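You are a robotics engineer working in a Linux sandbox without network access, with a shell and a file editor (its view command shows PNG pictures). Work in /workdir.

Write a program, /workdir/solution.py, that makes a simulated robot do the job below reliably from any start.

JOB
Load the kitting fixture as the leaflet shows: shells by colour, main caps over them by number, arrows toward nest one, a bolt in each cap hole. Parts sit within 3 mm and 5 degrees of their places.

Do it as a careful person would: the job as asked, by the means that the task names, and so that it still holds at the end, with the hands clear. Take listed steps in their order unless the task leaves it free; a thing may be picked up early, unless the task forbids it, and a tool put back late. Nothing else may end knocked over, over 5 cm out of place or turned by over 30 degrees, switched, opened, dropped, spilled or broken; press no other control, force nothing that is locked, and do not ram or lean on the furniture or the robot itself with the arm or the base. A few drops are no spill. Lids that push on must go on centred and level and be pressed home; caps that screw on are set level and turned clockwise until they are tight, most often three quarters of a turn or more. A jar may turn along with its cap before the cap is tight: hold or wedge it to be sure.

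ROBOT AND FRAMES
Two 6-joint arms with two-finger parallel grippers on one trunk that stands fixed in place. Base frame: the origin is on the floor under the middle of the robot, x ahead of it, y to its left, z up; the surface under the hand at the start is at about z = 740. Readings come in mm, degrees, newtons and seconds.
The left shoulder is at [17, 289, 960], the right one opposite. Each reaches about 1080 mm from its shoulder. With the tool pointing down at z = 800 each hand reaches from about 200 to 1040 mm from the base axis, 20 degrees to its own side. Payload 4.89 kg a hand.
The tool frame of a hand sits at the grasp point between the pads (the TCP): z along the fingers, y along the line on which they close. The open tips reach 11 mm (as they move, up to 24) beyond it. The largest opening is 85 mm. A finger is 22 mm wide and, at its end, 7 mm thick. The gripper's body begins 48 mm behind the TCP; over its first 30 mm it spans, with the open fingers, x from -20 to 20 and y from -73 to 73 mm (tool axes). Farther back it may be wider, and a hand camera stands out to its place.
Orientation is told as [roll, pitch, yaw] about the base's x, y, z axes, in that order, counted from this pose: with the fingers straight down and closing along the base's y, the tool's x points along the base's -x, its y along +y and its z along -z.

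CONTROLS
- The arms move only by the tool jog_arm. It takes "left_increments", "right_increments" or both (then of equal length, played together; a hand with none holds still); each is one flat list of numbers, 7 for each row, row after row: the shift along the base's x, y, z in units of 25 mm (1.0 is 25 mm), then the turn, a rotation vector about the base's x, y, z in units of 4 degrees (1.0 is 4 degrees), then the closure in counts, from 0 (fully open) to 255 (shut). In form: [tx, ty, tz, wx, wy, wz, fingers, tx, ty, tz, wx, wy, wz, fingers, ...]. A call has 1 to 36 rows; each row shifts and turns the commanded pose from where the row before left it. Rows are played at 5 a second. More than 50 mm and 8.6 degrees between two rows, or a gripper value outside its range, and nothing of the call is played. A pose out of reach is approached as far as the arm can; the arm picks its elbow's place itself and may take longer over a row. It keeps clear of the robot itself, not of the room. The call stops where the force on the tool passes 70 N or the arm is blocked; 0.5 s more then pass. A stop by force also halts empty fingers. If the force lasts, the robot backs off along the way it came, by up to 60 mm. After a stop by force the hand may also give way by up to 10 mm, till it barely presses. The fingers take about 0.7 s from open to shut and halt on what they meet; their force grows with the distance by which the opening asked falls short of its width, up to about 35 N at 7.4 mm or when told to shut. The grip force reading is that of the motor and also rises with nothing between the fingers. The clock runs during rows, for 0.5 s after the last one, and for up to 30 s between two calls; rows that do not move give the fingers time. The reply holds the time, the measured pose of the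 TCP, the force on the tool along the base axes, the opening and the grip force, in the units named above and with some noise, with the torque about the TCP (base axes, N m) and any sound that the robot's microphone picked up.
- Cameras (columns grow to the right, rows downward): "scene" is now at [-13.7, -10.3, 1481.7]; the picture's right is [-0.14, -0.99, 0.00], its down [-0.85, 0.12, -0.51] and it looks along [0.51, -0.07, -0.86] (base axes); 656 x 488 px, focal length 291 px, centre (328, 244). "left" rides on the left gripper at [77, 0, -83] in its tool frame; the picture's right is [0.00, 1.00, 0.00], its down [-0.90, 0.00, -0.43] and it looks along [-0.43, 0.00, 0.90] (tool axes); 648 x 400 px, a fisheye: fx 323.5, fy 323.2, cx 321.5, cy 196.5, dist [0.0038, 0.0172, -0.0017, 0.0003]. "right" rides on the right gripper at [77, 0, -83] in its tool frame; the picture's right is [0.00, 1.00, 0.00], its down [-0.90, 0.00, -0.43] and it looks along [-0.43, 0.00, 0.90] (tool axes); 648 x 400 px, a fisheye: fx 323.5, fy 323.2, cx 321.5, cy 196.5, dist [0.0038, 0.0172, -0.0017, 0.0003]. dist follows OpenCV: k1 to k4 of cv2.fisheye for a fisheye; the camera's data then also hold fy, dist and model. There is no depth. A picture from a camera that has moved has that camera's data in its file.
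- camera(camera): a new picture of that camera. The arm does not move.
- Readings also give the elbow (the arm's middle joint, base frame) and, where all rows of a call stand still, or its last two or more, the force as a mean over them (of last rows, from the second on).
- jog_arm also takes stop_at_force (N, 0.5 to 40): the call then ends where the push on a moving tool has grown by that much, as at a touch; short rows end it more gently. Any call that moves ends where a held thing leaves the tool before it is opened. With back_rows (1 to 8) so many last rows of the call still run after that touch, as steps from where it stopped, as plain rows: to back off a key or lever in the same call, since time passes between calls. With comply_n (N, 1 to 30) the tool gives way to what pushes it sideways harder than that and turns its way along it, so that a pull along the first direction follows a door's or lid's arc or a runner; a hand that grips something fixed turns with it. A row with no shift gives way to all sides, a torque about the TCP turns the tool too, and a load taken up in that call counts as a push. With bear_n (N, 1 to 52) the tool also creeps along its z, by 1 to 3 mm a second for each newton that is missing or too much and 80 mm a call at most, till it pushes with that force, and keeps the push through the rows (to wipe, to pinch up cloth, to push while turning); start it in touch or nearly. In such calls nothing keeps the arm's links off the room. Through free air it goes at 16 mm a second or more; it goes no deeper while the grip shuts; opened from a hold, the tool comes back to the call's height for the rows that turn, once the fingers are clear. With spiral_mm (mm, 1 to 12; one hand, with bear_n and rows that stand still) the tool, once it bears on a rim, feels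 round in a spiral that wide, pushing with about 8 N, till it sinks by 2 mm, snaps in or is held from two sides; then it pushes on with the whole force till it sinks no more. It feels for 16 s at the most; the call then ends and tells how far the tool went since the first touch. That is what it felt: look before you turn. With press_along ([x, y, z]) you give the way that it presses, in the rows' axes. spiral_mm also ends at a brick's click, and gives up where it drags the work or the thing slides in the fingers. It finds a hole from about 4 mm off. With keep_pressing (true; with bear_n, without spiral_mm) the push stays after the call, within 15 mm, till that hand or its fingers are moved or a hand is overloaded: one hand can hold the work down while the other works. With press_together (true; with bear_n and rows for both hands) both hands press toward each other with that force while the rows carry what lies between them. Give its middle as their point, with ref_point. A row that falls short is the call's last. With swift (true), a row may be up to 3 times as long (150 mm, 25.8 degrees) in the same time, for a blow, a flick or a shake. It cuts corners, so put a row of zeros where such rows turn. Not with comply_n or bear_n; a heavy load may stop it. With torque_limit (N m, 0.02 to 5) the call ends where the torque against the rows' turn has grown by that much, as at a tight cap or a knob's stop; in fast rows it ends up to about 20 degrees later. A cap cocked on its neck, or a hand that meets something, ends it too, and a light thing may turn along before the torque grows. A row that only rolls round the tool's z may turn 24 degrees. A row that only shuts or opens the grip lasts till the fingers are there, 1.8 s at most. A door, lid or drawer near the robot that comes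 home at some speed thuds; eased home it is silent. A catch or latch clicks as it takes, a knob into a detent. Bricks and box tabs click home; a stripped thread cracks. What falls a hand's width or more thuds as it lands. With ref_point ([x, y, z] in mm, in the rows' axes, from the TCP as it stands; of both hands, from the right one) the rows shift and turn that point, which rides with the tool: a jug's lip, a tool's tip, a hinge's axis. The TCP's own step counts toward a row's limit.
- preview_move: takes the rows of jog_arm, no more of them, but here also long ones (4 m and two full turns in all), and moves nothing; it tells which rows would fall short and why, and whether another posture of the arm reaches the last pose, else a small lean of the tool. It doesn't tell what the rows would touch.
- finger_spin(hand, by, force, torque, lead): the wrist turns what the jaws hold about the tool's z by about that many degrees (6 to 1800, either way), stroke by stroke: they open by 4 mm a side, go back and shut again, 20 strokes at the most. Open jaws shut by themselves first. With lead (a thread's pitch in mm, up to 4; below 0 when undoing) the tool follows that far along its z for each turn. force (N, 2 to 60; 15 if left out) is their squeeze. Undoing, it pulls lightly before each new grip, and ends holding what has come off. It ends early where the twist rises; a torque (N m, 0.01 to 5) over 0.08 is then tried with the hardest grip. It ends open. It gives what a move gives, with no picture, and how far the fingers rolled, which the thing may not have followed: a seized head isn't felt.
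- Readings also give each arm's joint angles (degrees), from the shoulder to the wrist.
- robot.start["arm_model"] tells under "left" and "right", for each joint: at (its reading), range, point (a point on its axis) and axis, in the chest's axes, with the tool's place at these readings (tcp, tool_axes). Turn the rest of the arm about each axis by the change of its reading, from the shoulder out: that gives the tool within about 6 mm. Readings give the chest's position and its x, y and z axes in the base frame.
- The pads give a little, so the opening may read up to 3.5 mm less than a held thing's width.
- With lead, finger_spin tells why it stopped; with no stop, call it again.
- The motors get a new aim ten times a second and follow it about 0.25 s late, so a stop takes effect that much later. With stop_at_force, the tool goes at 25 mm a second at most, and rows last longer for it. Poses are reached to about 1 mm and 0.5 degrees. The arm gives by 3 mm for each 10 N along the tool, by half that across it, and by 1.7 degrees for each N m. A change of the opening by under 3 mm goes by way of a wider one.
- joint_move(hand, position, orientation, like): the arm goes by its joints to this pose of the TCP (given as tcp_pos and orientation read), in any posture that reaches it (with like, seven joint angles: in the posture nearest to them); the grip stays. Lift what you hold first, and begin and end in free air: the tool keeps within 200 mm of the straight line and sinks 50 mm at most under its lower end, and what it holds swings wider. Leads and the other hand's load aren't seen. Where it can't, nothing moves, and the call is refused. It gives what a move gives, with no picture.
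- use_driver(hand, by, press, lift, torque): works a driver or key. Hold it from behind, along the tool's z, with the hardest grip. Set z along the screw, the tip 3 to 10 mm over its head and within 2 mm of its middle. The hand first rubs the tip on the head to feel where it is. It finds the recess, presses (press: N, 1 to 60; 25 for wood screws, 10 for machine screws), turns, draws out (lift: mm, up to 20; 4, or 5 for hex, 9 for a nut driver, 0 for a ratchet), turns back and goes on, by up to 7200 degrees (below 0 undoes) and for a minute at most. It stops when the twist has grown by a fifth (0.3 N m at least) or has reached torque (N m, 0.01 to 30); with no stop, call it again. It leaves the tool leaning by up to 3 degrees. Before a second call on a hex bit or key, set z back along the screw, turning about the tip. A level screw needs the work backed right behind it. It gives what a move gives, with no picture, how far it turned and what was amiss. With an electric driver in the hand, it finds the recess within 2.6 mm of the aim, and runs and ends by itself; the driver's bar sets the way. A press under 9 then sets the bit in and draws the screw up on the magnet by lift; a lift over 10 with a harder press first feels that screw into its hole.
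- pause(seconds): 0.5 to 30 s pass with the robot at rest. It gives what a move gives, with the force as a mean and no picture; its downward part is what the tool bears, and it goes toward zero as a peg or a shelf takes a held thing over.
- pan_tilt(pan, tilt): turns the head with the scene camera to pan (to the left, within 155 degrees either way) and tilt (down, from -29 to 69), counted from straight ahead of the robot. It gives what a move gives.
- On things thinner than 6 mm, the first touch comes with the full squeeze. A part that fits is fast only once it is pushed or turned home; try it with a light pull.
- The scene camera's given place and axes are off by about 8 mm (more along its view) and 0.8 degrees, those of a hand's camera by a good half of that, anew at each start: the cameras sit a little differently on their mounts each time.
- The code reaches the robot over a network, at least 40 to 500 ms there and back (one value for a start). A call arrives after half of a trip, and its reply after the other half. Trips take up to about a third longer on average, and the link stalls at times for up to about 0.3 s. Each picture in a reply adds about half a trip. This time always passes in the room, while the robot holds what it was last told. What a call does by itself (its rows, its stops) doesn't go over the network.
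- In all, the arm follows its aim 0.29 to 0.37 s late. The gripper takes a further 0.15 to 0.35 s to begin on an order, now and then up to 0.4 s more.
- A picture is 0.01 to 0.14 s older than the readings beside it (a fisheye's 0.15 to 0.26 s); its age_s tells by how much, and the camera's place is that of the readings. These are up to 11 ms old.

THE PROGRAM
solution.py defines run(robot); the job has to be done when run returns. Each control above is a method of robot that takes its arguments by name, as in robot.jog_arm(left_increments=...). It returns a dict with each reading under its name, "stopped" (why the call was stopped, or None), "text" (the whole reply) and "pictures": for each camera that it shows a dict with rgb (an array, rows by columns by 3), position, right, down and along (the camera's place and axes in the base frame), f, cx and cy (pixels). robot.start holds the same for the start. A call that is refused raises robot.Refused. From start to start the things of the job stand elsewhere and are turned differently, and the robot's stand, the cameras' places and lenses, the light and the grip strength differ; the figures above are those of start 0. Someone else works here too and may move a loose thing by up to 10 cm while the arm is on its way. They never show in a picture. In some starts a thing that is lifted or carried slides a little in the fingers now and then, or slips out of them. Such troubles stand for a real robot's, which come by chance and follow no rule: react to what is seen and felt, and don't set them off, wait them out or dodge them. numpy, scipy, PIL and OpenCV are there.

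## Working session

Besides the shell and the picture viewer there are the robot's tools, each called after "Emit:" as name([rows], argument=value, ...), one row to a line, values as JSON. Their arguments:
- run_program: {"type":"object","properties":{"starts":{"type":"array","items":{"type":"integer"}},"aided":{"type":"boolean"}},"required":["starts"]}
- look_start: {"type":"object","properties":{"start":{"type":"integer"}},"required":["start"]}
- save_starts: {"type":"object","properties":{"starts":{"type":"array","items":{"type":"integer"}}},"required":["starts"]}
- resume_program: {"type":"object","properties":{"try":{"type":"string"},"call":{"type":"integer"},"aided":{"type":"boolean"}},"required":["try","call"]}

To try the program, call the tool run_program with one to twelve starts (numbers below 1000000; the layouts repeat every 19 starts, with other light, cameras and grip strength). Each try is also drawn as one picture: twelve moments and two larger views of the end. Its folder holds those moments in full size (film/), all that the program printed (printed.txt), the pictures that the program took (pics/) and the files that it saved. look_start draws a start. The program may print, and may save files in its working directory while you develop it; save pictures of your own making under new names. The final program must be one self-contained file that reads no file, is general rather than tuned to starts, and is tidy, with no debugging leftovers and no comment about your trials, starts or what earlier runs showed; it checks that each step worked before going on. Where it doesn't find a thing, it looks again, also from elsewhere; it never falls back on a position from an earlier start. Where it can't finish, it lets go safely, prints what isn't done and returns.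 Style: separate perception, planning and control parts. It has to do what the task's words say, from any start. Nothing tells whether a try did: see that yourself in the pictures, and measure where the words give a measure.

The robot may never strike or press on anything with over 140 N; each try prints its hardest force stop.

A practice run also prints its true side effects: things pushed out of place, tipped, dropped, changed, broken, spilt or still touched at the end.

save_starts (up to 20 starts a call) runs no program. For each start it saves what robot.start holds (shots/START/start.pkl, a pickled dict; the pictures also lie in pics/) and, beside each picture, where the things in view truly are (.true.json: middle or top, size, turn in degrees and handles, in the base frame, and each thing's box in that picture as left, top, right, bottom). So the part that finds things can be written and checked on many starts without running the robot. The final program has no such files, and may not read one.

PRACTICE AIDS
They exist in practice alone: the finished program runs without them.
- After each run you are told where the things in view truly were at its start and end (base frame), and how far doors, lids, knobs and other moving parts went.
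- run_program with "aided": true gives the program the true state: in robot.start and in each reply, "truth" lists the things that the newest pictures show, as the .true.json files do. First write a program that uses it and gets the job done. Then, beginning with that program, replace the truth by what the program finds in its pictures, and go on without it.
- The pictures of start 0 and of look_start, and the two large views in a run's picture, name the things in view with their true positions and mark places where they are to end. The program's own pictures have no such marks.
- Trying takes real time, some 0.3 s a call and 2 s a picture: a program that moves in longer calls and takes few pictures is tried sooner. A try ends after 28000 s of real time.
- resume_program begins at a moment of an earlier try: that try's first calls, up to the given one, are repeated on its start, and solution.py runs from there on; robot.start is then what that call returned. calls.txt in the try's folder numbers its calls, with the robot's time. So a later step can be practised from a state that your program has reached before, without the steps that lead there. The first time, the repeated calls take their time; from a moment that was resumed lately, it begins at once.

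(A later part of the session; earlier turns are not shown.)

```bash
cd /workdir && cat src/p4_planning.py src/p5_control.py
```

```text
# ======================================================================================
# Planning: reach, grasps, places and paths
# ======================================================================================

FULLY_OPEN = 85
GREATEST_LEAN = 52
CAMERA_IN_TOOL = np.array([77.0, 0.0, -83.0])
CAMERA_SLANT = 25.5


def lean_of(tools):
    return angle_to(tools[..., :3, 2], -Z)


class Arm:
    """Where an arm can go, from the lengths of its links."""

    TOOL, WRIST, SIDEWAYS, SHORTEST, LONGEST, GREATEST_SPIN = 242.0, 100.0, 133.3, 163.0, 808.0, 170.0

    def __init__(self, side, start):
        self.side, self.sign = side, 1 if side == "left" else -1
        self.shoulder = np.add(start["chest position"], start["arm_model"][side]["point"][0])
        self.parked = frame((450, 650 * self.sign, 1010), FINGERS_DOWN)

    def posture(self, tools):
        """How far the arm is stretched, and the angle of its last joint."""
        along, across = tools[..., :3, 2], tools[..., :3, 0]
        wrist = tools[..., :3, 3] - self.TOOL * along - self.shoulder
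        out = np.maximum(np.linalg.norm(wrist[..., :2], axis=-1), self.SIDEWAYS)
        bearing = np.radians(heading(wrist)) + self.sign * np.arcsin(self.SIDEWAYS / out)
        sideways = np.stack([-np.sin(bearing), np.cos(bearing), 0 * bearing], -1)
        link = unit(np.cross(along, sideways))
        stretch = np.linalg.norm(wrist + self.sign * self.SIDEWAYS * sideways - self.WRIST * link, axis=-1)
        spin = np.arctan2((np.cross(link, across) * along).sum(-1), -(link * across).sum(-1))
        return stretch * (out > self.SIDEWAYS + 10), np.degrees(spin)

    def spans(self, tools):
        """Whether poses are neither too near, nor too far, nor up against the other arm's shoulder."""
        stretch = self.posture(tools)[0]
        other = np.linalg.norm(tools[..., :2, 3] - self.shoulder[:2] * (1, -1), axis=-1)
        return (stretch > self.SHORTEST) & (stretch < self.LONGEST) & (other > 275)

    def strain(self, tools):
        """A cost for poses near the limits of the arm; endless for those beyond."""
        stretch, spin = self.posture(tools)
        cost = np.maximum(stretch - 740, 0) / 30 + np.maximum(190 - stretch, 0) / 15 + np.maximum(np.abs(spin) - 140, 0) / 30
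        usable = self.spans(tools) & (np.abs(spin) < self.GREATEST_SPIN - 6) & (lean_of(tools) < GREATEST_LEAN)
        return np.where(usable, cost, np.inf)


class Grasps:
    """Ways to hold a shape: the tool's pose in the shape's frame, the width held, and a cost.

    A family of grasps closes along one direction on some points, from all round. Its spots say
    where on the pads a point may lie: how far off their middle and how far from their tips.
    """

    def __init__(self, shape, families):
        rows, body = [], shape.points[shape.probes(400)[0]]
        for closing, width, points, spots in families:
            reach, start = finger_reach(width), np.cross(closing, np.roll(closing, 1))
            for (point, point_cost), (across, depth, spot_cost), angle, sign in product(
                    points, spots, range(0, 360, 15), (1, -1)):
                along = turn(angle * closing) @ start
                axes = np.array([np.cross(sign * closing, along), sign * closing, along]).T
                tool = frame(point + axes @ (-across, 0, depth - reach), axes)
                x, y, z = np.abs(apply(inverse(tool), body) + 100 * Z).T - np.array([[0], [0], [100]])
                if z.min() > -44 and np.all(y[(x < 12.5) & (z < reach + 1)] < width / 2 + 1.5):
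                    rows.append((tool, width, point_cost + spot_cost))
        self.tools, self.widths, self.costs = (np.array(column) for column in zip(*rows))

    def spun(self, spins):
        """Add the same grasps turned about the shape's z."""
        self.tools = (frame(axes=turn(np.outer(spins, Z)))[:, None] @ self.tools).reshape(-1, 4, 4)
        self.widths, self.costs = np.tile(self.widths, len(spins)), np.tile(self.costs, len(spins))
        return self


@cache
def grasps_of(kind):
    corners = [(7, 4, 3), (-7, 4, 3)]
    if kind is SHELL:
        on_arch = [(25.2 * turn(angle * Y) @ Z, abs(angle) / 15) for angle in (0, 35, -35, 65, -65)]
        return Grasps(shell_shape(RED), [(Y, 19, on_arch, [(0, 13, 0), (0, 7, 1.5), *corners]),
                                         (X, 52, [(4 * Z, 6)], [(0, 8, 0), (0, 4, 1), *corners])])
    if kind is CAP:
        flanks = [((0, 0, 40), 0)] + [((x, 0, 26), 5) for x in (-42, 42)]
        ends = [((x, 0, HOLE_TOP / 2), 6) for x in (-42, 42)]
        spots = [(0, 16, 0), (0, 9, 1.5), (5, 6, 4), (-5, 6, 4)]
        return Grasps(cap_shape(), [(Y, 24, flanks, spots), (Z, 49, ends, spots)])
    head = (Y, 18, [(87.5 * Z, 0)], [(0, 17, 0), (0, 4, 2), *corners])
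    shank = (Y, 9, [(54 * Z, 6), (42 * Z, 8)], [(0, 10, 0), (0, 4, 1), *corners])
    return Grasps(bolt_shape(), [head, shank]).spun(range(0, 180, 30))


class Transfer:
    """A plan to take a part with an arm and to put it down at a pose."""

    def __init__(self, arm, pick, grasp, width, opening):
        self.arm, self.pick, self.grasp, self.width, self.opening = arm, pick, grasp, width, opening


class Release:
    """Where a held part is to end, how far over that it is let go, and how wide the fingers open."""

    def __init__(self, seat, fall, opening, entry):
        self.seat, self.fall, self.opening, self.entry = seat, fall, opening, entry

    def tool(self, held, rise=0):
        return shifted(self.seat @ inverse(held), (self.fall + rise) * Z)


class Planner:
    def __init__(self, world, arms):
        self.world, self.arms = world, arms

    # ---- where to look from

    def viewpoint(self, arm, target, azimuth, slant, distance):
        """A free tool pose whose camera looks at a target, from as near the wished side as can be; or None."""
        terrain = self.world.terrain()
        for farther, aside, steeper in product((0, 40, 90), (0, 25, -25), (0, 20, -20)):
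            axes = turn((azimuth + aside) * Z) @ turn((CAMERA_SLANT - slant + steeper) * Y) @ FINGERS_DOWN
            sight = axes @ turn(-CAMERA_SLANT * Y) @ Z
            tool = frame(target - (distance + farther) * sight - axes @ CAMERA_IN_TOOL, axes)
            if arm.strain(tool) < 2 and terrain.clearance(tool, hand_points(FULLY_OPEN), 10) > 30:
                return tool
        return None

    # ---- how to hold a part and where to put it

    @staticmethod
    def finger_room(tools, widths, terrain, allowed):
        """For each tool pose, the widest useful opening at which the hand is free once it is raised
        by no more than is allowed (0 if there is none), and that rise."""
        openings, rises = np.zeros(len(tools), int), np.zeros(len(tools))
        for width, play in product(np.unique(widths), (20, 10)):
            open_to = int(min(width + play, FULLY_OPEN))
            chosen = np.flatnonzero((widths == width) & (openings == 0))
            room = np.minimum(terrain.clearance(tools[chosen], hand_points(open_to), 2 + play // 10),
                              terrain.clearance(tools[chosen], hand_points(int(width)), -2))
            free = room + allowed >= 1
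            openings[chosen[free]], rises[chosen[free]] = open_to, np.maximum(1 - room[free], 0)
        return openings, rises

    def free_spots(self, part, near):
        """A few places on the bench with room all round, within the reach of both arms."""
        places = Terrain.places()
        taken = (self.world.terrain(part).heights > BENCH_Z + 1) | (self.world.inland < 20)
        room = np.minimum(cv2.distanceTransform(np.uint8(~taken), cv2.DIST_L2, 3) * Terrain.CELL, 85)[::5, ::5]
        places = places[::5, ::5]
        tools = frame(np.concatenate([places, np.full(places.shape[:2] + (1,), BENCH_Z + 60)], -1), FINGERS_DOWN)
        merit = room - np.linalg.norm(places - near[:2], axis=-1) / 40 - sum(20 * ~arm.spans(tools) for arm in self.arms)
        spots = []
        while len(spots) < 4 and merit.max() > 0:
            best = np.unravel_index(merit.argmax(), merit.shape)
            if room[best] > part.shape.radius + 5:
                spots.append(places[best])
            merit[np.linalg.norm(places - places[best], axis=-1) < 110] = -1
        return spots

    def destinations(self, part, near):
        """Sets of poses to bring a part to, the most useful first: its seats, then places from which
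        it is easier to seat. Each comes with costs, the fall allowed and the height of entry."""
        kind, world = part.kind, self.world
        spins = frame(axes=turn(np.outer(kind.spins, Z)))
        for seats in [world.seats(part)] + ([world.rack_holes()] if kind is BOLT else []):
            seats = world.vacant(seats, part)
            if seats:
                poses = (np.array(seats)[:, None] @ spins).reshape(-1, 4, 4)
                yield poses, np.repeat(np.arange(len(seats)), len(spins)), kind.may_fall[0], kind.entry
        spots, yaws = self.free_spots(part, near), turn(np.outer(range(0, 360, 30), Z))
        for rests in (kind.rests[:1], kind.rests[1:3]):
            if len(rests) and spots:
                axes = (yaws[:, None, None] @ rests[:, None] @ spins[:, :3, :3]).reshape(-1, 3, 3)
                poses = resting(part.shape, axes)
                poses = shifted(poses, -apply(poses, part.shape.middle[None])[:, 0] * (1, 1, 0))
                poses = np.concatenate([shifted(poses, (*spot, 0)) for spot in spots])
                yield poses, np.repeat(np.arange(len(spots)), len(axes)), kind.may_fall[1], 10

    def releases(self, part, destination, holds, terrain):
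        """Pairs of a hold and a release at a destination, cheapest first.

        A hold is an arm, the tool's pose now or at the pick, the grasp, its width and a cost.
        """
        seats, seat_costs, may_fall, entry = destination
        costs = np.zeros((len(holds), len(seats)))
        for row, (arm, pick, grasp, _, cost) in zip(costs, holds):
            tools = seats @ grasp
            turned = np.abs(arm.posture(tools)[1] - arm.posture(pick)[1])
            row[:] = (cost + seat_costs + arm.strain(tools) + arm.strain(shifted(tools, 70 * Z)) + turned / 200
                      + (lean_of(tools) / 13) ** 2 + np.abs(heading(-tools[:, :3, 0])) / 100)
        order = np.argsort(costs, axis=None, kind="stable")[:min(np.isfinite(costs).sum(), 4000)]
        for at in range(0, len(order), 50):
            rows, columns = np.unravel_index(order[at:at + 50], costs.shape)
            tools = seats[columns] @ np.array([holds[row][2] for row in rows])
            openings, falls = self.finger_room(tools, np.array([holds[row][3] for row in rows]), terrain, may_fall)
            for i in np.flatnonzero(openings):
                yield rows[i], Release(seats[columns[i]], falls[i], openings[i], max(entry - falls[i], 0))

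    def transfers(self, part, tools_now, busy_arm):
        """For each kind of destination, the ways to get a part there: pairs of a transfer and a release."""
        terrain, grasps = self.world.terrain(part), grasps_of(part.kind)
        picks = part.pose @ grasps.tools
        askew = np.abs(90 - angle_to(picks[:, :3, 1], Z))
        chosen = np.flatnonzero((lean_of(picks) < GREATEST_LEAN) & (askew < 40))
        openings = self.finger_room(picks[chosen], grasps.widths[chosen], terrain, 0)[0]
        holds, plans = [], []
        for arm, (i, opening) in product(self.arms, zip(chosen, openings)):
            pick, width = picks[i], grasps.widths[i]
            cost = grasps.costs[i] + (lean_of(pick) / 16) ** 2 + (askew[i] / 20) ** 2 + 3 * (opening < width + 20)
            cost += arm.strain(pick) + arm.strain(shifted(pick, 70 * Z)) + 1.5 * (arm is not busy_arm)
            if opening and np.isfinite(cost):
                cost += abs(arm.posture(pick)[1] - arm.posture(tools_now[arm.side])[1]) / 300
                holds.append((arm, pick, grasps.tools[i], width, cost))
                plans.append(Transfer(arm, pick, grasps.tools[i], width, opening))
        for destination in self.destinations(part, part.pose[:3, 3]):
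            yield ((plans[row], release) for row, release in self.releases(part, destination, holds, terrain))

    def releases_of_held(self, part, arm, tool, held, width):
        """For each kind of destination, the ways to put down a part as it is held."""
        terrain, hold = self.world.terrain(part), (arm, tool, inverse(held), width, 0)
        for destination in self.destinations(part, tool[:3, 3]):
            yield (release for _, release in self.releases(part, destination, [hold], terrain))

    # ---- how to get there

    def corners(self, arm, start, end, terrain, load_radius):
        """The corners of the cheapest way over the bench. It keeps off tall things, and a load stays
        over the bare bench as long as it can, where a fall would do least harm."""
        places = Terrain.places()[2::5, 2::5]
        heights = terrain.heights.reshape(len(places), 5, -1, 5).max((1, 3)) - BENCH_Z

        def within(radius):
            return cv2.dilate(heights, cv2.getStructuringElement(cv2.MORPH_ELLIPSE, (2 * int(radius / 10) + 1,) * 2))

        def spanned(height):
            return arm.spans(frame(np.dstack([places, 0 * heights + BENCH_Z + height]), FINGERS_DOWN))

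        tolls = 1 + 20.0 * (within(100) > 145) + 30.0 * ~spanned(170)
        if load_radius:
            tolls += within(load_radius + 12) / 12 + 3 * ~spanned(60) + 5 * ramp(self.world.from_edge(places), 110, 30)
        nodes = np.vstack([start[:2], end[:2], places[::5, ::5][(spanned(170) & (self.world.from_edge(places) > 0))[::5, ::5]]])
        nodes = nodes[np.linalg.norm(nodes - start[:2], axis=1) + np.linalg.norm(nodes - end[:2], axis=1)
                      < np.linalg.norm(start[:2] - end[:2]) + 450].astype(np.float32)
        shares = np.linspace(0.01, 0.99, 40, dtype=np.float32)[:, None]
        rows, columns = Terrain.cells(nodes[:, None, None] * (1 - shares) + nodes[None, :, None] * shares)
        costs = tolls[rows // 5, columns // 5].mean(-1) * np.linalg.norm(nodes[:, None] - nodes, axis=-1) + 40
        following, way = dijkstra(costs, indices=1, return_predecessors=True)[1], [0]
        while way[-1] != 1:
            way.append(following[way[-1]])
        return np.vstack([start[:2], nodes[way[1:-1]], end[:2]])

    def path(self, arm, start, end, gap, load=None, room=30):
        """Tool poses from one pose to another with `room` under the hand and its load; None if the arm
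        cannot follow. The load is given as points in the tool frame."""
        terrain, body = self.world.terrain(), hand_points(*gap)
        lowest = BENCH_Z + 150 if load is None else 0
        radius = 0 if load is None else np.ptp(load @ end[:2, :3].T, axis=0).max() / 2
        body = body if load is None else np.vstack([body, load])
        corners = self.corners(arm, start[:3, 3], end[:3, 3], terrain, radius)
        marks = np.r_[0, np.cumsum(np.linalg.norm(np.diff(corners, axis=0), axis=1) + 1e-3)]
        leans = [turn_of(swing(-Z, pose[:3, 2])) for pose in (start, end)]
        yaws = [heading(-(turn(-lean) @ pose[:3, 0])) for lean, pose in zip(leans, (start, end))]
        short = wrapped(yaws[1] - yaws[0])
        for yaw in (short, short - 360 * np.sign(short)):
            count = int(max(marks[-1] / 8, (abs(yaw) + np.linalg.norm(leans[1] - leans[0])) / 3)) + 2
            along = np.linspace(0, marks[-1], count)
            share = ramp(along, 0, max(marks[-1] - 120, 0.6 * marks[-1]))[:, None]
            axes = turn(leans[0] + share * (leans[1] - leans[0])) @ turn((yaws[0] + share * yaw) * Z) @ FINGERS_DOWN
            poses = frame(np.c_[np.interp(along, marks, corners[:, 0]), np.interp(along, marks, corners[:, 1]), 0 * along], axes)
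            heights = np.maximum(room - terrain.clearance(poses, body, 8), min(lowest, max(start[2, 3], end[2, 3])))
            heights[[0, -1]] = np.maximum(heights[[0, -1]], (start[2, 3], end[2, 3]))
            for _ in range(12):
                heights += 15 * (arm.posture(shifted(poses, np.outer(heights, Z)))[0] < arm.SHORTEST)
            slack = np.maximum(np.abs(along[:, None] - along) - 20, 0)
            poses = shifted(poses, np.outer((heights - 0.8 * slack).max(1), Z))
            stretch, spin = arm.posture(poses)
            if np.abs(spin).max() < arm.GREATEST_SPIN + 3 and stretch.min() > arm.SHORTEST - 5 and stretch.max() < arm.LONGEST + 5:
                return [*poses, end]
        return None


# ======================================================================================
# Control: moving the arms and taking pictures
# ======================================================================================


class Setback(Exception):
    """A step did not work; it can be tried again."""


class Slipped(Setback):
    """What the hand held has left it."""


class GiveUp(Exception):
    """The job cannot be finished."""


def in_steps(start, poses, step, degrees=8.0):
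    """The fewest poses that follow a path closely and lie no farther apart than one row may."""
    dense = [start]
    for pose in poses:
        first = dense[-1]
        change = np.r_[pose[:3, 3] - first[:3, 3], turn_of(pose[:3, :3] @ first[:3, :3].T)]
        count = int(max(np.linalg.norm(change[:3]) / step, np.linalg.norm(change[3:]) / degrees)) + 1
        dense += [frame(first[:3, 3] + change[:3] * k / count, turn(change[3:] * k / count) @ first[:3, :3])
                  for k in range(1, count + 1)]
    kept = [0]
    for i in range(2, len(dense)):
        distance, angle = apart(dense[kept[-1]], dense[i])
        passed = np.array([pose[:3, 3] for pose in dense[kept[-1]:i + 1]]) - dense[kept[-1]][:3, 3]
        if distance > step or angle > degrees or np.linalg.norm(np.cross(passed, unit(passed[-1])), axis=1).max() > 2:
            kept.append(i - 1)
    return [dense[i] for i in kept[1:]] + [dense[-1]]


def rows_for(start, poses, closure):
    rows = []
    for before, pose in zip([start, *poses], poses):
        rows.append([*(pose[:3, 3] - before[:3, 3]) / 25, *turn_of(pose[:3, :3] @ before[:3, :3].T) / 4, closure])
    return rows


class Rig:
    """The robot, with its latest readings."""

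    def __init__(self, robot):
        self.robot, self.readings = robot, robot.start
        self.cameras = {name: Camera() for name in ("left", "right", "scene")}
        self.hands = {side: Hand(self, Arm(side, robot.start)) for side in ("left", "right")}

    def picture(self, name):
        picture = self.robot.camera(camera=name)["pictures"][name]
        grippers = [(gripper_shape(3 * round(hand.gap / 3)), hand.tool, None) for hand in self.hands.values()]
        return View(picture, self.cameras[name], grippers)

    def turn_head(self, pan, tilt):
        self.readings = self.robot.pan_tilt(pan=float(pan), tilt=float(tilt))


class Hand:
    """One arm with its gripper. Every move is counted from the measured pose, so errors do not add up."""

    def __init__(self, rig, arm):
        self.rig, self.arm, self.side = rig, arm, arm.side
        self.opening, self.held_width = FULLY_OPEN, None

    @property
    def tool(self):
        angles = self.rig.readings[f"{self.side}_orientation"]
        axes = Rotation.from_euler("xyz", angles, degrees=True).as_matrix() @ FINGERS_DOWN
        return frame(self.rig.readings[f"{self.side}_tcp_pos"], axes)

    @property
    def gap(self):
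        return self.rig.readings[f"{self.side}_finger_gap"]

    @property
    def closure(self):
        return (FULLY_OPEN - self.opening) * 3

    def increments(self, rows):
        return {f"{self.side}_increments": [float(value) for row in rows for value in row]}

    def play(self, rows, **options):
        """Play rows; True if they ended at the touch that was asked for."""
        for at in range(0, len(rows), 36):
            reply = self.rig.readings = self.rig.robot.jog_arm(**self.increments(rows[at:at + 36]), **options)
            stopped = reply["stopped"] or ""
            if self.held_width and ("left the tool" in stopped or self.gap < max(self.held_width - 7, 3)):
                self.held_width = None
                raise Slipped("it slipped out of the fingers")
            if stopped and options:
                return True
            if stopped or any("out of reach" in key for key in reply):
                raise Setback(f"the {self.side} arm stopped: {stopped or 'out of reach'}")
        return False

    def rest(self, count):
        return [[0] * 6 + [self.closure]] * count

    def follow(self, poses, step=45, **options):
        """Move along poses, waiting at sharp corners so that they are not cut."""
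        rows = []
        for row in rows_for(self.tool, in_steps(self.tool, poses, step), self.closure):
            last, this = np.array((rows or [row])[-1][:3]), np.array(row[:3])
            if min(np.linalg.norm(last), np.linalg.norm(this)) > 0.1 and angle_to(unit(last), unit(this)) > 65:
                rows += self.rest(1)
            rows.append(row)
        return self.play(rows + self.rest(2), **options)

    def can_follow(self, poses):
        """Ask the robot whether it could go along poses."""
        for step in (60, 100, 160, 400):
            chosen = np.flatnonzero(np.diff(np.cumsum([max(distance, 2.5 * angle) for distance, angle in map(
                apart, [self.tool, *poses], poses)]) // step, append=np.inf))
            if len(chosen) <= 36:
                break
        try:
            reply = self.rig.robot.preview_move(**self.increments(rows_for(self.tool, [poses[i] for i in chosen], self.closure)))
        except self.rig.robot.Refused:
            return False
        return "fall short" not in reply["text"]

    def settle_at(self, pose, tolerance=0.5):
        """Go to a pose nearby and correct until the hand is there."""
        for _ in range(4):
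            error = self.tool[:3, 3] - pose[:3, 3]
            if np.linalg.norm(error * (1, 1, 0.3)) < tolerance and apart(self.tool, pose)[1] < tolerance:
                break
            self.follow([pose], 25)

    def feel_to(self, pose, force):
        """Go slowly to a pose, or until something is touched; how far short the hand ends."""
        self.follow([pose], 5, stop_at_force=force)
        return np.linalg.norm(self.tool[:3, 3] - pose[:3, 3])

    def feel_for_hole(self, direction):
        self.play(self.rest(2), bear_n=6, spiral_mm=4, press_along=[float(value) for value in direction])

    def set_fingers(self, opening):
        self.opening, self.held_width = opening, None
        self.play(self.rest(5))

    def close_on(self, width):
        """Shut the fingers; True if they hold something of about this width."""
        self.set_fingers(0)
        self.held_width = width if max(width - 6, 3) < self.gap < width + 6 else None
        return self.held_width is not None
```

```bash
cd /workdir && cat src/p6_job.py dev/harness.py dev/vis.py
```

```text
# ======================================================================================
# The job
# ======================================================================================

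# Views as (azimuth, slant, distance).
CALIBRATION_VIEWS = [(0, 25, 240), (0, 5, 170), (-75, 30, 210), (-130, 15, 210), (70, 30, 210), (20, 48, 200)]
WIDE_VIEWS = [(0, 15, 340), (-80, 30, 320), (80, 30, 320)]
CLOSE_VIEWS = [(0, 25, 200), (-100, 30, 200), (100, 30, 200), (180, 20, 200)]


def middle_of(part, pose=None):
    return apply(part.pose if pose is None else pose, part.shape.middle)


class Job:
    ATTEMPTS = 14

    def __init__(self, robot):
        self.rig, self.world = Rig(robot), World()
        self.planner = Planner(self.world, [hand.arm for hand in self.rig.hands.values()])
        self.hand = self.rig.hands["left"]
        self.attempts = {}
        self.in_hand = self.held = None

    # ---- getting about

    def path_to(self, hand, pose, opening=FULLY_OPEN):
        return self.planner.path(hand.arm, hand.tool, pose, (int(hand.opening), int(opening)))

    def park(self, hand):
        if apart(hand.tool, hand.arm.parked)[0] > 10:
            path = self.path_to(hand, hand.arm.parked)
            hand.follow(path or [shifted(hand.tool, 100 * Z), hand.arm.parked])

    def use(self, arm):
        """Work with this arm from now on; the other one gets out of its way."""
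        if arm is not self.hand.arm:
            self.park(self.hand)
            self.hand = self.rig.hands[arm.side]

    def travel(self, pose, opening=FULLY_OPEN):
        """Take the empty hand to a pose; False if the arm cannot."""
        path = self.path_to(self.hand, pose, opening)
        if path is None or not self.hand.can_follow(path):
            return False
        self.hand.opening = opening
        self.hand.follow(path)
        return True

    def look(self):
        """A picture from the working hand. Parts that are plainly not where they were count as lost."""
        view = self.rig.picture(self.hand.side)
        held = [(self.in_hand.shape, self.hand.tool @ self.held, ANY)] if self.in_hand else []
        prepare([view], self.world, more=held)
        for part in self.world.parts:
            if part.pose is not None and np.linalg.norm(middle_of(part) - view.pose[:3, 3]) < 380:
                seen = Sighting([view], part.shape, part.pose)
                if seen.area > 500 and seen.suits < 0.35:
                    part.lose()
        return view

    def look_at(self, target, wishes, enough=None, arms=None):
        """Pictures of a point from the wished sides, as far as the hands can get there."""
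        views = []
        for arm in arms or sorted(self.planner.arms, key=lambda arm: arm is not self.hand.arm):
            for wish in wishes:
                pose = self.planner.viewpoint(arm, np.asarray(target, float), *wish)
                if pose is not None and len(views) < (enough or len(wishes)):
                    self.use(arm)
                    if self.travel(pose):
                        views.append(self.look())
            if len(views) >= min(2, enough or len(wishes)):
                break
        return views

    # ---- learning the station

    def clear_the_view(self):
        for hand in self.rig.hands.values():
            high = max(hand.tool[2, 3], 1060)
            over_park = frame((*hand.arm.parked[:2, 3], high), FINGERS_DOWN)
            hand.follow([shifted(hand.tool, (high - hand.tool[2, 3]) * Z), over_park, hand.arm.parked])

    def locate_station(self):
        pan, tilt = self.rig.readings["head pan, tilt"]
        for aside, up in ((0, 0), (0, 10), (20, 0), (-20, 0)):
            if aside or up:
                self.rig.turn_head(pan + aside, tilt - up)
            view = self.rig.picture("scene")
            if find_station(view, self.world):
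                self.world.set_bench(find_bench([view], self.world))
                return view
        raise GiveUp("the fixture, the bolt rack and the leaflet were not all found")

    def calibrate_cameras(self):
        """Look at the fixture's patches from many sides with each hand."""
        world, views = self.world, []
        for again in range(2):
            for arm in self.planner.arms[::-1]:
                target = apply(world.fixture, (-75, arm.sign * (90 - 60 * again), PLATE_TOP))
                views += self.look_at(target, CALIBRATION_VIEWS, arms=[arm])
            pose, share = calibrate(views, world)
            balance_on_labels(views, pose)
            world.fixed["fixture"] = (world.fixed["fixture"][0], pose, None)
            prepare(views, world)
            world.colours = read_colours(views, pose)
            if share > 0.75 and None not in world.colours:
                world.fixed["fixture"] = (fixture_shape(world.colours), pose, None)
                world.digits = read_digits(views, pose)
                return
        raise GiveUp("the fixture's patches could not be made out")

    def survey(self, azimuth=0):
        """Pictures from high up that together show the work area."""
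        views, distance = [], 400
        places = [(60, 470), (-140, 420), (-150, 130), (40, 0), (-150, -130), (-60, -380)]
        for x, y in places if self.hand.side == "left" else places[::-1]:
            arms = sorted(self.planner.arms, key=lambda arm: -arm.sign * (y + 1))
            views += self.look_at(apply(self.world.fixture, (x, y, 0)), [(azimuth, 20, distance)], arms=arms)
        return views

    def find_parts(self, scene):
        world, views = self.world, self.survey()
        for name in ("rack", "leaflet"):
            refine_fixed(views, world, name)
        world.set_bench(find_bench([scene, *views], world))
        cap, bolt = cap_shape(), bolt_shape()
        world.parts = [Part(SHELL, shell_shape(colour), colour) for colour in world.colours]
        world.parts += [Part(CAP, cap) for _ in NEST_Y] + [Part(BOLT, bolt) for _ in RACK_HOLES]
        for part, hole in zip(world.of_kind(BOLT), world.rack_holes()):
            part.pose = settled(part, hole)
        for azimuth in (70, -70, None):
            for part in world.parts:
                if part.pose is None:
                    seen = find_upright(views, world, part)
                    part.pose = seen.pose if seen else None
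            if azimuth is None or all(part.pose is not None for part in world.parts):
                break
            views = self.survey(azimuth)
        for part in world.parts:
            if part.pose is None:
                part.lose(world.fixture[:3, 3])
                self.find(part)

    def number_caps(self):
        """Read each cap from close by, again from other sides until the numbers are clear."""
        caps = self.world.of_kind(CAP)
        scores, views, unclear = np.zeros((5, 5)), [[] for _ in caps], range(5)
        for first in range(3):
            for i in unclear:
                if caps[i].pose is None:
                    self.find(caps[i])
                wishes = [(azimuth, 15, 170) for azimuth in np.roll((0, -90, 90), first)]
                views[i] = views[i][-1:] + self.look_at(middle_of(caps[i]), wishes, enough=1)
                if self.confirm(caps[i], views[i], (4, 4, 0.5, 0.5, 0.5, 5)):
                    caps[i].pose, scores[i] = read_cap(views[i], self.world, caps[i].pose)
            numbers = linear_sum_assignment(-scores)[1]
            unclear = [i for i in range(5) if scores[i].argmax() != numbers[i] or scores[i].max() < 0.6]
            if not unclear:
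                break
        if len(unclear) > 1:
            raise GiveUp("the caps' numbers could not be read")
        for cap, number in zip(caps, numbers):
            cap.label = int(number) + 1

    # ---- keeping track of the parts

    def confirm(self, part, views, spread):
        """Update a part's pose from pictures; if it is not about where it was, it is lost."""
        if part.pose is not None and views:
            seen = track(views, self.world, part, part.pose, spread)
            if seen.is_good:
                part.pose = settled(part, seen.pose)
                return True
            part.lose()
        return False

    def find(self, part):
        """Search for a lost part: first round where it was, then all over the bench."""
        centre = np.array([*part.last_seen[:2], BENCH_Z + 25])
        searches = [(lambda: self.look_at(centre, WIDE_VIEWS), 260), (lambda: self.look_at(centre, CLOSE_VIEWS), 150),
                    (self.survey, 2000), (lambda: self.survey(70) + self.survey(-70), 2000)]
        for pictures, within in searches:
            seen = find_fallen(pictures(), self.world, part, centre, within)
            if seen:
                near = middle_of(part, seen.pose)
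                views = self.look_at(near, CLOSE_VIEWS, enough=3)
                seen = find_fallen(views, self.world, part, near, 60)
            if seen:
                part.pose = settled(part, seen.pose)
                self.check_number(part, views)
                return
        raise GiveUp(f"the {part} was not found")

    def check_number(self, part, views):
        """Turn a cap's pose by its arrow, and trade numbers with another cap if its labels clearly say so."""
        if part.kind is CAP:
            part.pose, scores = read_cap(views, self.world, part.pose)
            number = int(scores.argmax()) + 1
            if part.label and scores.max() > max(0.75, scores[part.label - 1] + 0.15):
                other = next(cap for cap in self.world.of_kind(CAP) if cap.label == number)
                other.label, part.label = part.label, number

    # ---- picking up

    def choose_transfer(self, part):
        """The cheapest way to take a part to its seat, or a step nearer, that the arm can follow."""
        tools = {side: hand.tool for side, hand in self.rig.hands.items()}
        for options in self.planner.transfers(part, tools, self.hand.arm):
            refused = []
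            for plan, release in islice(options, 400):
                place = release.tool(inverse(plan.grasp))
                if len(refused) < 8 and not any(arm is plan.arm and max(*apart(pick, plan.pick), *apart(end, place)) < 12
                                                for arm, pick, end in refused):
                    self.use(plan.arm)
                    there = self.path_to(self.hand, self.over(part, plan, 45), plan.opening)
                    onward = self.planner.path(plan.arm, plan.pick, shifted(place, 70 * Z), (int(plan.width),))
                    if there and onward and self.hand.can_follow([*there, plan.pick]) \
                            and self.hand.can_follow([*there, *onward, place]):
                        return plan
                    refused.append((plan.arm, plan.pick, place))
        return None

    @staticmethod
    def over(part, plan, room):
        """The pose on the way down to a pick at which the finger tips are `room` over the part."""
        closing = plan.pick[:3, 1]
        depth = apply(part.pose, part.shape.corners)[:, 2].max() - apply(plan.pick, hand_points(plan.opening))[:, 2].min()
        return shifted(plan.pick, unit(Z - closing[2] * closing) * (min(depth, 70) + room))

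    def pick_up(self, part):
        """Go over a part, see exactly where it is, and close the fingers on it."""
        plan = self.choose_transfer(part)
        if plan is None:
            raise Setback("no way to grip it was found")
        hand = self.hand
        if not self.travel(self.over(part, plan, 45), plan.opening):
            raise Setback("the arm cannot get over it")
        view = self.look()
        if not self.confirm(part, [view], (3, 3, 0.7, 2, 2, 5)):
            raise Setback("it is not where it was")
        before = part.pose
        self.check_number(part, [view])
        if apart(before, part.pose)[1] > 90:
            raise Setback("its arrow points the other way")
        plan.pick = min((part.pose @ frame(axes=turn(spin * Z)) @ plan.grasp for spin in (0, *range(-180, 180, 2)[:180 * (part.kind is BOLT)])),
                        key=lambda pick: apart(pick, plan.pick)[1])
        plan.grasp = inverse(part.pose) @ plan.pick
        hand.settle_at(self.over(part, plan, 6), 1)
        if hand.feel_to(plan.pick, 10) > 4:
            part.lose()
            raise Setback("the fingers met something on the way down")
        if not self.confirm(part, [self.look()], (2, 2, 0.7, 1, 1, 3)):
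            raise Setback("it is no longer between the fingers")
        error = inverse(hand.tool) @ part.pose @ plan.grasp
        if np.linalg.norm(error[:3, 3]) > 5:
            raise Setback("it has moved")
        if not hand.close_on(plan.width):
            part.lose()
            raise Setback("the fingers did not get hold of it")
        self.held = nudge(np.r_[error[:3, 3] * (1, 0, 1), turn_of(error[:3, :3]) * Y]) @ inverse(plan.grasp)
        self.in_hand = part
        part.lose()

    # ---- putting down

    def check_hold(self, part):
        """See how the part sits in the fingers now."""
        view = self.look()
        seen = find_in_hand(view, self.world, part, self.hand.tool, self.held)
        if seen.is_good:
            self.held = inverse(self.hand.tool) @ seen.pose
        return view

    def choose_release(self, part):
        """Where to put the held part, and the path to a pose just over that."""
        hand = self.hand
        load = apply(self.held, part.shape.solid[::4])
        room = (14 if part.kind is CAP else 9) + 60 * any(p.pose is None for p in self.world.parts if p is not part)
        for options in self.planner.releases_of_held(part, hand.arm, hand.tool, self.held, hand.held_width):
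            for release in islice(options, 0, 24, 2):
                path = self.planner.path(hand.arm, hand.tool, release.tool(self.held, release.entry), (int(hand.gap),), load, room)
                if path and hand.can_follow([*path, release.tool(self.held)]):
                    return release, path[:-1]
        raise Setback("no place to put it down can be reached")

    def carry(self, part):
        """Carry the part to just over its place, checking the hold before the last stretch and at the end."""
        release, path = self.choose_release(part)
        far = [i for i, pose in enumerate(path) if np.linalg.norm(pose[:2, 3] - path[-1][:2, 3]) > 150]
        self.hand.follow(path[:max(far, default=0) + 1], 25)
        self.check_hold(part)
        for _ in range(3):
            release, path = self.choose_release(part)
            self.hand.follow(path, 25)
            view = self.check_hold(part)
            distance, angle = apart(self.hand.tool @ self.held, shifted(release.seat, (
                0, 0, (self.hand.tool @ self.held)[2, 3] - release.seat[2, 3])))
            if distance < 8 and angle < 6:
                break
        return release, view

    def put_down(self, part):
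        """Lower the held part until it is home, let go, and see where it is."""
        hand = self.hand
        for attempt in range(4):
            release, view = self.carry(part)
            hand.settle_at(release.tool(self.held, release.entry))
            short = hand.feel_to(release.tool(self.held, -1), 6)
            if short > 3.5 and attempt and release.entry > 10:
                hand.feel_for_hole(-Z)
                short = hand.feel_to(release.tool(self.held, -1), 6)
            if short <= 3.5 + (20 - min(release.fall, 20)) * (part.kind is BOLT):
                break
        else:
            raise Setback("it does not go into its place")
        hand.set_fingers(release.opening)
        self.in_hand, part.pose = None, release.seat
        self.back_off()
        if not self.confirm(part, [self.look()], (2, 2, 2, 3, 3, 3)) or max(apart(settled(part, release.seat), part.pose)) > 4:
            part.lose(middle_of(part, release.seat))

    def back_off(self):
        self.hand.follow([shifted(self.hand.tool, 70 * Z)], 25)

    def let_go_safely(self):
        """Lower what the hand still holds where it is until it touches, and open."""
        if self.hand.held_width:
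            pose = self.hand.tool @ self.held
            fall = self.world.terrain().clearance(pose, self.in_hand.shape.corners, 0)
            self.hand.feel_to(shifted(self.hand.tool, -(fall + 3) * Z), 6)
            self.hand.set_fingers(min(self.hand.gap + 15, FULLY_OPEN))

    def recover(self):
        """After a setback, end with an empty hand that is clear of everything."""
        for step in (self.let_go_safely, self.note_drop, self.back_off):
            try:
                step()
            except Setback:
                continue

    def note_drop(self):
        if self.in_hand:
            self.in_hand.lose(middle_of(self.in_hand, self.hand.tool @ self.held))
            self.in_hand = None
        elif self.hand.opening == 0:
            self.hand.set_fingers(min(self.hand.gap + 15, FULLY_OPEN))

    # ---- the order of the work

    def next_part(self):
        """A lost part, else the next in the leaflet's order; of one kind, those that lie about come first."""
        world = self.world
        lost = [part for part in world.parts if part.pose is None]
        if lost:
            return lost[0]
        for kind in (SHELL, CAP, BOLT):
            waiting = [part for part in world.of_kind(kind) if not world.is_seated(part)]
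            if waiting:
                return min(waiting, key=lambda part: (part not in self.attempts, -part.label if kind is CAP else 0))
        return None

    def all_in_place(self):
        """A last look at each nest."""
        for index in range(len(NEST_Y)):
            nest = self.world.nest(index)
            views = self.look_at(apply(nest, 55 * Z), [(azimuth, 30, 210) for azimuth in (40, -40, 0)], enough=1)
            for part in self.world.parts:
                if part.kind is not SHELL and part.pose is not None and abs((inverse(nest) @ part.pose)[1, 3]) < 30:
                    self.confirm(part, views, (1, 1, 1, 1.5, 1.5, 1.5))
        return self.next_part() is None

    def load(self):
        for _ in range(3):
            while (part := self.next_part()) is not None:
                self.attempts[part] = self.attempts.get(part, 0) + 1
                if self.attempts[part] > self.ATTEMPTS:
                    raise GiveUp(f"the {part} could not be put in place")
                try:
                    if part.pose is None:
                        self.find(part)
                    else:
                        self.pick_up(part)
                        self.put_down(part)
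                except Setback as setback:
                    print(f"{part}: {setback}")
                    self.recover()
            if self.all_in_place():
                return

    def report(self):
        undone = [str(part) for part in self.world.parts if not self.world.is_seated(part)]
        if undone or not self.world.parts:
            print("Not in place:", ", ".join(undone) or "any part")
        else:
            print("The fixture is loaded.")

    def run(self):
        try:
            self.clear_the_view()
            scene = self.locate_station()
            self.calibrate_cameras()
            self.find_parts(scene)
            self.number_caps()
            self.load()
        except (GiveUp, Setback) as reason:
            print(f"Stopped: {reason}")
            self.recover()
        self.park(self.hand)
        self.report()


def run(robot):
    Job(robot).run()
# ---- development harness: logs everything to log.txt and rec.pkl
import pickle as _pk, time as _tm, traceback as _tb
np.set_printoptions(precision=1,suppress=True,linewidth=200)
_G=globals(); _LOG=[None]; _REC=[None]; _JOB=[None]; _VID=[0]; _TRUTH=[None]; _DEPTH=[0]
def _log(*a):
    j=_JOB[0]; _LOG[0].write('%6.1f '%(j.rig.readings['clock'] if j else 0)+' '.join(str(x) for x in a)+'\n'); _LOG[0].flush()
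def _rec(*x): _pk.dump(x,_REC[0]); _REC[0].flush()
def _p6(T): return np.r_[T[:3,3],turn_of(T[:3,:3])]
def _tl(T): return np.r_[T[:3,3],lean_of(T),heading(-T[:3,0])]
def _kind(p): return {SHELL:'shell',CAP:'cap',BOLT:'bolt'}[p.kind]
def _state(w): return dict(parts=[(_kind(p),p.label,p.pose) for p in w.parts],fixed={k:v[1] for k,v in w.fixed.items()},colours=w.colours,digits=w.digits,bench=getattr(w,'_b',None),cams={k:(c.mount,c.white) for k,c in _JOB[0].rig.cameras.items()})
def _err(part,T):
    tr=_TRUTH[0]
    if not tr: return ''
    m=apply(T,part.shape.middle); c=[t for t in tr if _kind(part) in t['name']]
    if not c: return ''
    t=min(c,key=lambda t:np.linalg.norm(m-t['centre'])); d=m-t['centre']
    return 'TRUE d=%s yaw=%s tilt=%s'%(d,t['yaw'],t['tilt']) if np.linalg.norm(d)<25 else ''
class _Robot:
    def __init__(s,r): s.r=r; s.start=r.start; s.Refused=r.Refused; s.n=0
    def __getattr__(s,name):
        def f(**k):
            x=getattr(s.r,name)(**k); s.n+=1
            if name=='camera': _TRUTH[0]=x.get('truth'); s.pic=x['pictures'][k['camera']]
            if x.get('stopped') or x.get('heard') or any('out of reach' in q for q in x):
                h=_JOB[0].hand.side; _log('   !call',s.n,name,x.get('stopped'),x.get('heard'),[q for q in x if 'out of' in q],x.get(h+'_tcp_pos'),'F',x.get(h+'_wrist_force'),'gap',x.get(h+'_finger_gap'))
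            if name=='preview_move' and 'fall short' in x['text']: _log('   preview:',x['text'][:230].replace('\n',' '))
            if 'spiral_mm' in k: _log('   spiral:',x['text'][:300].replace('\n',' '))
            return x
        return f
def _wrap(owner,name,after):
    f=owner[name] if isinstance(owner,dict) else getattr(owner,name)
    def g(*a,**k):
        t=_tm.process_time(); r=f(*a,**k); after(r,_tm.process_time()-t,*a,**k); return r
    if isinstance(owner,dict): owner[name]=g
    else: setattr(owner,name,g)
def _pic(v,t,rig,name):
    v.id=_VID[0]; _VID[0]+=1; p=dict(rig.robot.pic); p['rgb']=cv2.imencode('.png',np.asarray(p['rgb']))[1].tobytes()
    j=_JOB[0]
    _rec('view',v.id,name,p,[(h.gap,h.tool) for h in rig.hands.values()],_TRUTH[0],_state(j.world),rig.robot.n,(j.world.parts.index(j.in_hand),j.held) if j.in_hand else None)
_wrap(Rig,'picture',_pic)
_wrap(World,'set_bench',lambda r,t,w,c:setattr(w,'_b',c))
def _sg(s): return 'None' if s is None else '%s suits %.2f adds %.2f area %d'%(_p6(s.pose),s.suits,s.adds,s.area)
def _seen(name):
    def after(r,t,views,world,part,*a):
        vs=views if isinstance(views,list) else [views]; x=''
        if name=='find_in_hand': x='slide %s'%_p6(inverse(a[0])@r.pose@inverse(a[1]))
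        if name=='track': x='d %s'%np.r_[apply(r.pose,part.shape.middle)-apply(a[0],part.shape.middle),turn_of(r.pose[:3,:3]@a[0][:3,:3].T)]
        _log('  ',name,part,[v.id for v in vs],_sg(r),x,_err(part,r.pose) if r else '','%.1fs'%t)
        _rec('call',name,[v.id for v in vs],_state(world),world.parts.index(part),a,r and r.pose,r and (r.suits,r.adds,r.area))
    _wrap(_G,name,after)
for _n in ('track','find_in_hand','find_upright','find_fallen'): _seen(_n)
_wrap(_G,'calibrate',lambda r,t,v,w:_log('calibrate',len(v),_p6(r[0]),'share %.2f'%r[1],[c.mount.round(2).tolist() for c in _JOB[0].rig.cameras.values()],'%.1fs'%t))
_wrap(_G,'refine_fixed',lambda r,t,v,w,n:_log('fixed',n,_p6(inverse(w.fixture)@w.fixed[n][1])))
_wrap(_G,'find_bench',lambda r,t,v,w:_log('bench',(r[[0,2]]-w.fixture[:2,3]).ravel()))
_wrap(_G,'read_cap',lambda r,t,v,w,p:_log('   read_cap',[x.id for x in v],'flip' if apart(p,r[0])[1]>90 else '',r[1].round(2).tolist()))
_wrap(Job,'choose_transfer',lambda r,t,j,p:_log('transfer',p,'call',j.rig.robot.n,r and (r.arm.side,str(_tl(r.pick)),int(r.width),int(r.opening)),'%.1fs'%t))
_wrap(Job,'choose_release',lambda r,t,j,p:_log('   release',_p6(inverse(j.world.fixture)@r[0].seat),'tool',_tl(r[0].tool(j.held)),'fall %.1f'%r[0].fall,'n',len(r[1]),'%.1fs'%t))
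_wrap(Hand,'feel_to',lambda r,t,h,p,f:_log('   feel',h.tool[:3,3]-p[:3,3],'F',h.rig.readings[h.side+'_wrist_force']))
_wrap(Hand,'settle_at',lambda r,t,h,p,*a:_log('   settle',h.tool[:3,3]-p[:3,3]))
_wrap(Hand,'close_on',lambda r,t,h,w:_log('   close',w,h.gap,h.rig.readings[h.side+'_grasp_force'],'call',h.rig.robot.n))
_lose=Part.lose
def _l(s,near=None):
    c=_tb.extract_stack()[-2].name; _lose(s,near)
    if c!='pick_up' or _JOB[0].in_hand is not s: _log('   LOST',s,'in',c,s.last_seen)
Part.lose=_l
_print=print
def print(*a): _log('PRINT',*a); _print(*a)
def _begin(robot):
    _LOG[0]=open('log.txt','w'); _REC[0]=open('rec.pkl','wb'); _JOB[0]=Job(_Robot(robot)); return _JOB[0]
def _end(j):
    _rec('end',_state(j.world)); _print('clock',j.rig.readings['clock'],'calls',j.rig.robot.n,'pics',_VID[0],'cpu',round(_tm.process_time()))
def run(robot):
    j=_begin(robot)
    try: j.run()
    except Exception: _log(_tb.format_exc()); _print(_tb.format_exc()[-700:])
    _end(j)
import numpy as np, cv2, sol as S
def draw(view,items,crop=None,scale=3,gamma=.7,base=None,edges=True):
    """items: (shape,pose,colour)"""
    im=(255*(view.rgb/255)**gamma).astype(np.uint8)[:,:,::-1] if base is None else base
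    if crop is not None:
        uv=view.project(S.apply(items[0][1],items[0][0].middle)); W,H=crop
        M=np.float32([[scale,0,W/2-uv[0]*scale],[0,scale,H/2-uv[1]*scale]])
    else:
        W,H=int(view.width*scale),int(view.height*scale); M=np.float32([[scale,0,(scale-1)/2],[0,scale,(scale-1)/2]])
    out=cv2.warpAffine(np.ascontiguousarray(im),M,(W,H),flags=cv2.INTER_CUBIC)
    for sh,T,col in items:
        e=S.Edges(view,sh,T,2)
        if not len(e.points): continue
        uv=view.project(S.apply(T,e.points))@M[:,:2].T+M[:,2]
        for p in uv: cv2.circle(out,(int(p[0]*16),int(p[1]*16)),10,col,-1,cv2.LINE_AA,4)
    return out
def grid(ims,cols,name='v/a.png',labels=None):
    ims=[i.copy() for i in ims]
    if labels:
        for i,l in zip(ims,labels): cv2.putText(i,str(l),(4,16),0,.5,(0,0,0),3); cv2.putText(i,str(l),(4,16),0,.5,(0,255,255),1)
    H=max(i.shape[0] for i in ims);W=max(i.shape[1] for i in ims)
    ims=[cv2.copyMakeBorder(i,0,H-i.shape[0],0,W-i.shape[1],0) for i in ims]
    while len(ims)%cols: ims.append(np.zeros_like(ims[0]))
    cv2.imwrite(name,np.vstack([np.hstack(ims[k:k+cols]) for k in range(0,len(ims),cols)]))
PAL=np.array([(0,0,255),(0,200,0),(255,0,0),(0,255,255),(0,0,0),(255,255,255),(120,190,230),(0,0,0),(90,90,90),(200,100,200),(110,150,110)],float)
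def classes(view):
    s=view.suits[:11].copy(); s[S.TINTED]=0; s[S.METAL]*=.6; s[S.GREY]*=.9; s[S.WHITE]*=.9
    return PAL[s.argmax(0)].astype(np.uint8)
def unexpl(view):
    im=(255*(view.rgb/255)**.7)[:,:,::-1]; u=(1-view.explained)[...,None]/.7
    return (im*(1-.7*u)+np.array([255,0,255])*.7*u).astype(np.uint8)
```

```bash
cd /workdir && cat dev/g7.py dev/g6.py dev/sub.py dev/build.py; ls runs; ls runs/* | head -50
```

```text
import sys,time,pickle,json; sys.path.insert(0,'dev')
from sol import *; import vis
np.set_printoptions(precision=1,suppress=True,linewidth=170)
s=pickle.load(open('shots/0/start.pkl','rb'))
v=View(s['pictures']['scene'],Camera(),[]); w=World(); print(find_station(v,w)); w.set_bench(find_bench([v],w))
w.colours=[BLUE,RED,GREEN,RED,YELLOW]
arms=[Arm(h,s) for h in ('left','right')]; P=Planner(w,arms); tools={a.side:a.parked for a in arms}
for a in arms: print(a.posture(frame(s[a.side+'_tcp_pos'],FINGERS_DOWN)),s[a.side+'_joint angles'])
w.parts=[Part(SHELL,shell_shape(c),c) for c in w.colours]+[Part(CAP,cap_shape(),i+1) for i in range(5)]+[Part(BOLT,bolt_shape()) for _ in range(10)]
for p in w.parts[:10]:
    t=time.time(); r=find_upright([v],w,p); p.pose=r and r.pose; print(p,r and (r.pose[:3,3],r.suits,r.adds),time.time()-t)
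for p,h in zip(w.parts[10:],w.rack_holes()): p.pose=settled(p,h)
for k in (SHELL,CAP,BOLT): t=time.time(); print(len(grasps_of(k).tools),time.time()-t)
for p in w.parts:
    if p.pose is None: continue
    t=time.time()
    for i,o in enumerate(P.transfers(p,tools,arms[p.kind is BOLT])):
        x=next(o,None)
        if x: break
    if not x: print(p,'none'); continue
    pl,r=x; held=inverse(pl.grasp); T=r.tool(held); t1=time.time()-t
    p.pose=None
    path=P.path(pl.arm,pl.pick,r.tool(held,r.entry),(int(pl.width),),apply(held,p.shape.solid[::4]),9)
    print(p,i,pl.arm.side,pl.pick[:3,3],lean_of(pl.pick).round(),heading(-pl.pick[:3,0]).round(),pl.width,pl.opening,'->',T[:3,3],lean_of(T).round(),heading(-T[:3,0]).round(),r.fall,r.opening,round(t1,2),round(time.time()-t,2),path and len(in_steps(pl.pick,path,25)))
    p.pose=r.seat
    if p is w.parts[12]: print(np.array([q[:3,3] for q in in_steps(pl.pick,path,25)]).T)
import sys,time,pickle,json; sys.path.insert(0,'dev')
from sol import *; import vis
np.set_printoptions(precision=2,suppress=True,linewidth=170)
ims=[]
for i in range(19):
    s=pickle.load(open(f'shots/{i}/start.pkl','rb'))
    v=View(s['pictures']['scene'],Camera(),[]); t=time.time()
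    w=World(); w.fixed=find_station(v)
    if not w.fixed: print(i,'none'); continue
    F=w.fixture; b=find_bench([v],w)
    print(i,[(k,(inverse(F)@T)[:2,3].round(),heading(T[:3,0]).round(),round(Sighting([v],sh,T).suits,2)) for k,(sh,T,_) in w.fixed.items()],(b[[0,2]]-F[:2,3]).round().ravel(),round(time.time()-t,1))
    if i%2: ims.append(vis.draw(v,[(sh,T,(0,0,255)) for sh,T,_ in w.fixed.values()],None,1))
vis.grid(ims,3)
def sub(f,*pairs):
    s=open(f).read()
    for a,b in pairs:
        assert s.count(a)==1,(a,s.count(a)); s=s.replace(a,b)
    open(f,'w').write(s)
def cut(f,start,end,new):
    s=open(f).read(); assert s.count(start)==1,(start,s.count(start)); a=s.index(start); b=s.index(end,a+1) if end else len(s)
    open(f,'w').write(s[:a]+new+s[b:])
import sys,glob
src=''.join(open(f).read() for f in sorted(glob.glob('/workdir/src/p*.py'))).rstrip()+'\n'
open('/workdir/dev/sol.py','w').write(src)
if len(sys.argv)>1:
    extra=''.join('\n\n'+open(f).read() for f in sys.argv[1:] if f!='final')
    open('/workdir/solution.py','w').write(src+extra)
002_start0
003_start0
004_start0
005_start0
006_start0
007_start0
008_start0
009_start1
009_start2
009_start3
009_start4
009_start5
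009_start6
010_start0
runs/002_start0:
calls.txt
film.png
log.pkl
printed.txt
solution.py

runs/003_start0:
film.png
printed.txt
solution.py

runs/004_start0:
calls.txt
film.png
log.pkl
printed.txt
solution.py

runs/005_start0:
calls.txt
film.png
log.pkl
printed.txt
solution.py

runs/006_start0:
calls.txt
film.png
log.pkl
printed.txt
solution.py

runs/007_start0:
calls.txt
film.png
printed.txt
solution.py

runs/008_start0:
calls.txt
film.png
printed.txt
solution.py

runs/009_start1:
calls.txt
film.png
log.pkl
log.txt
```

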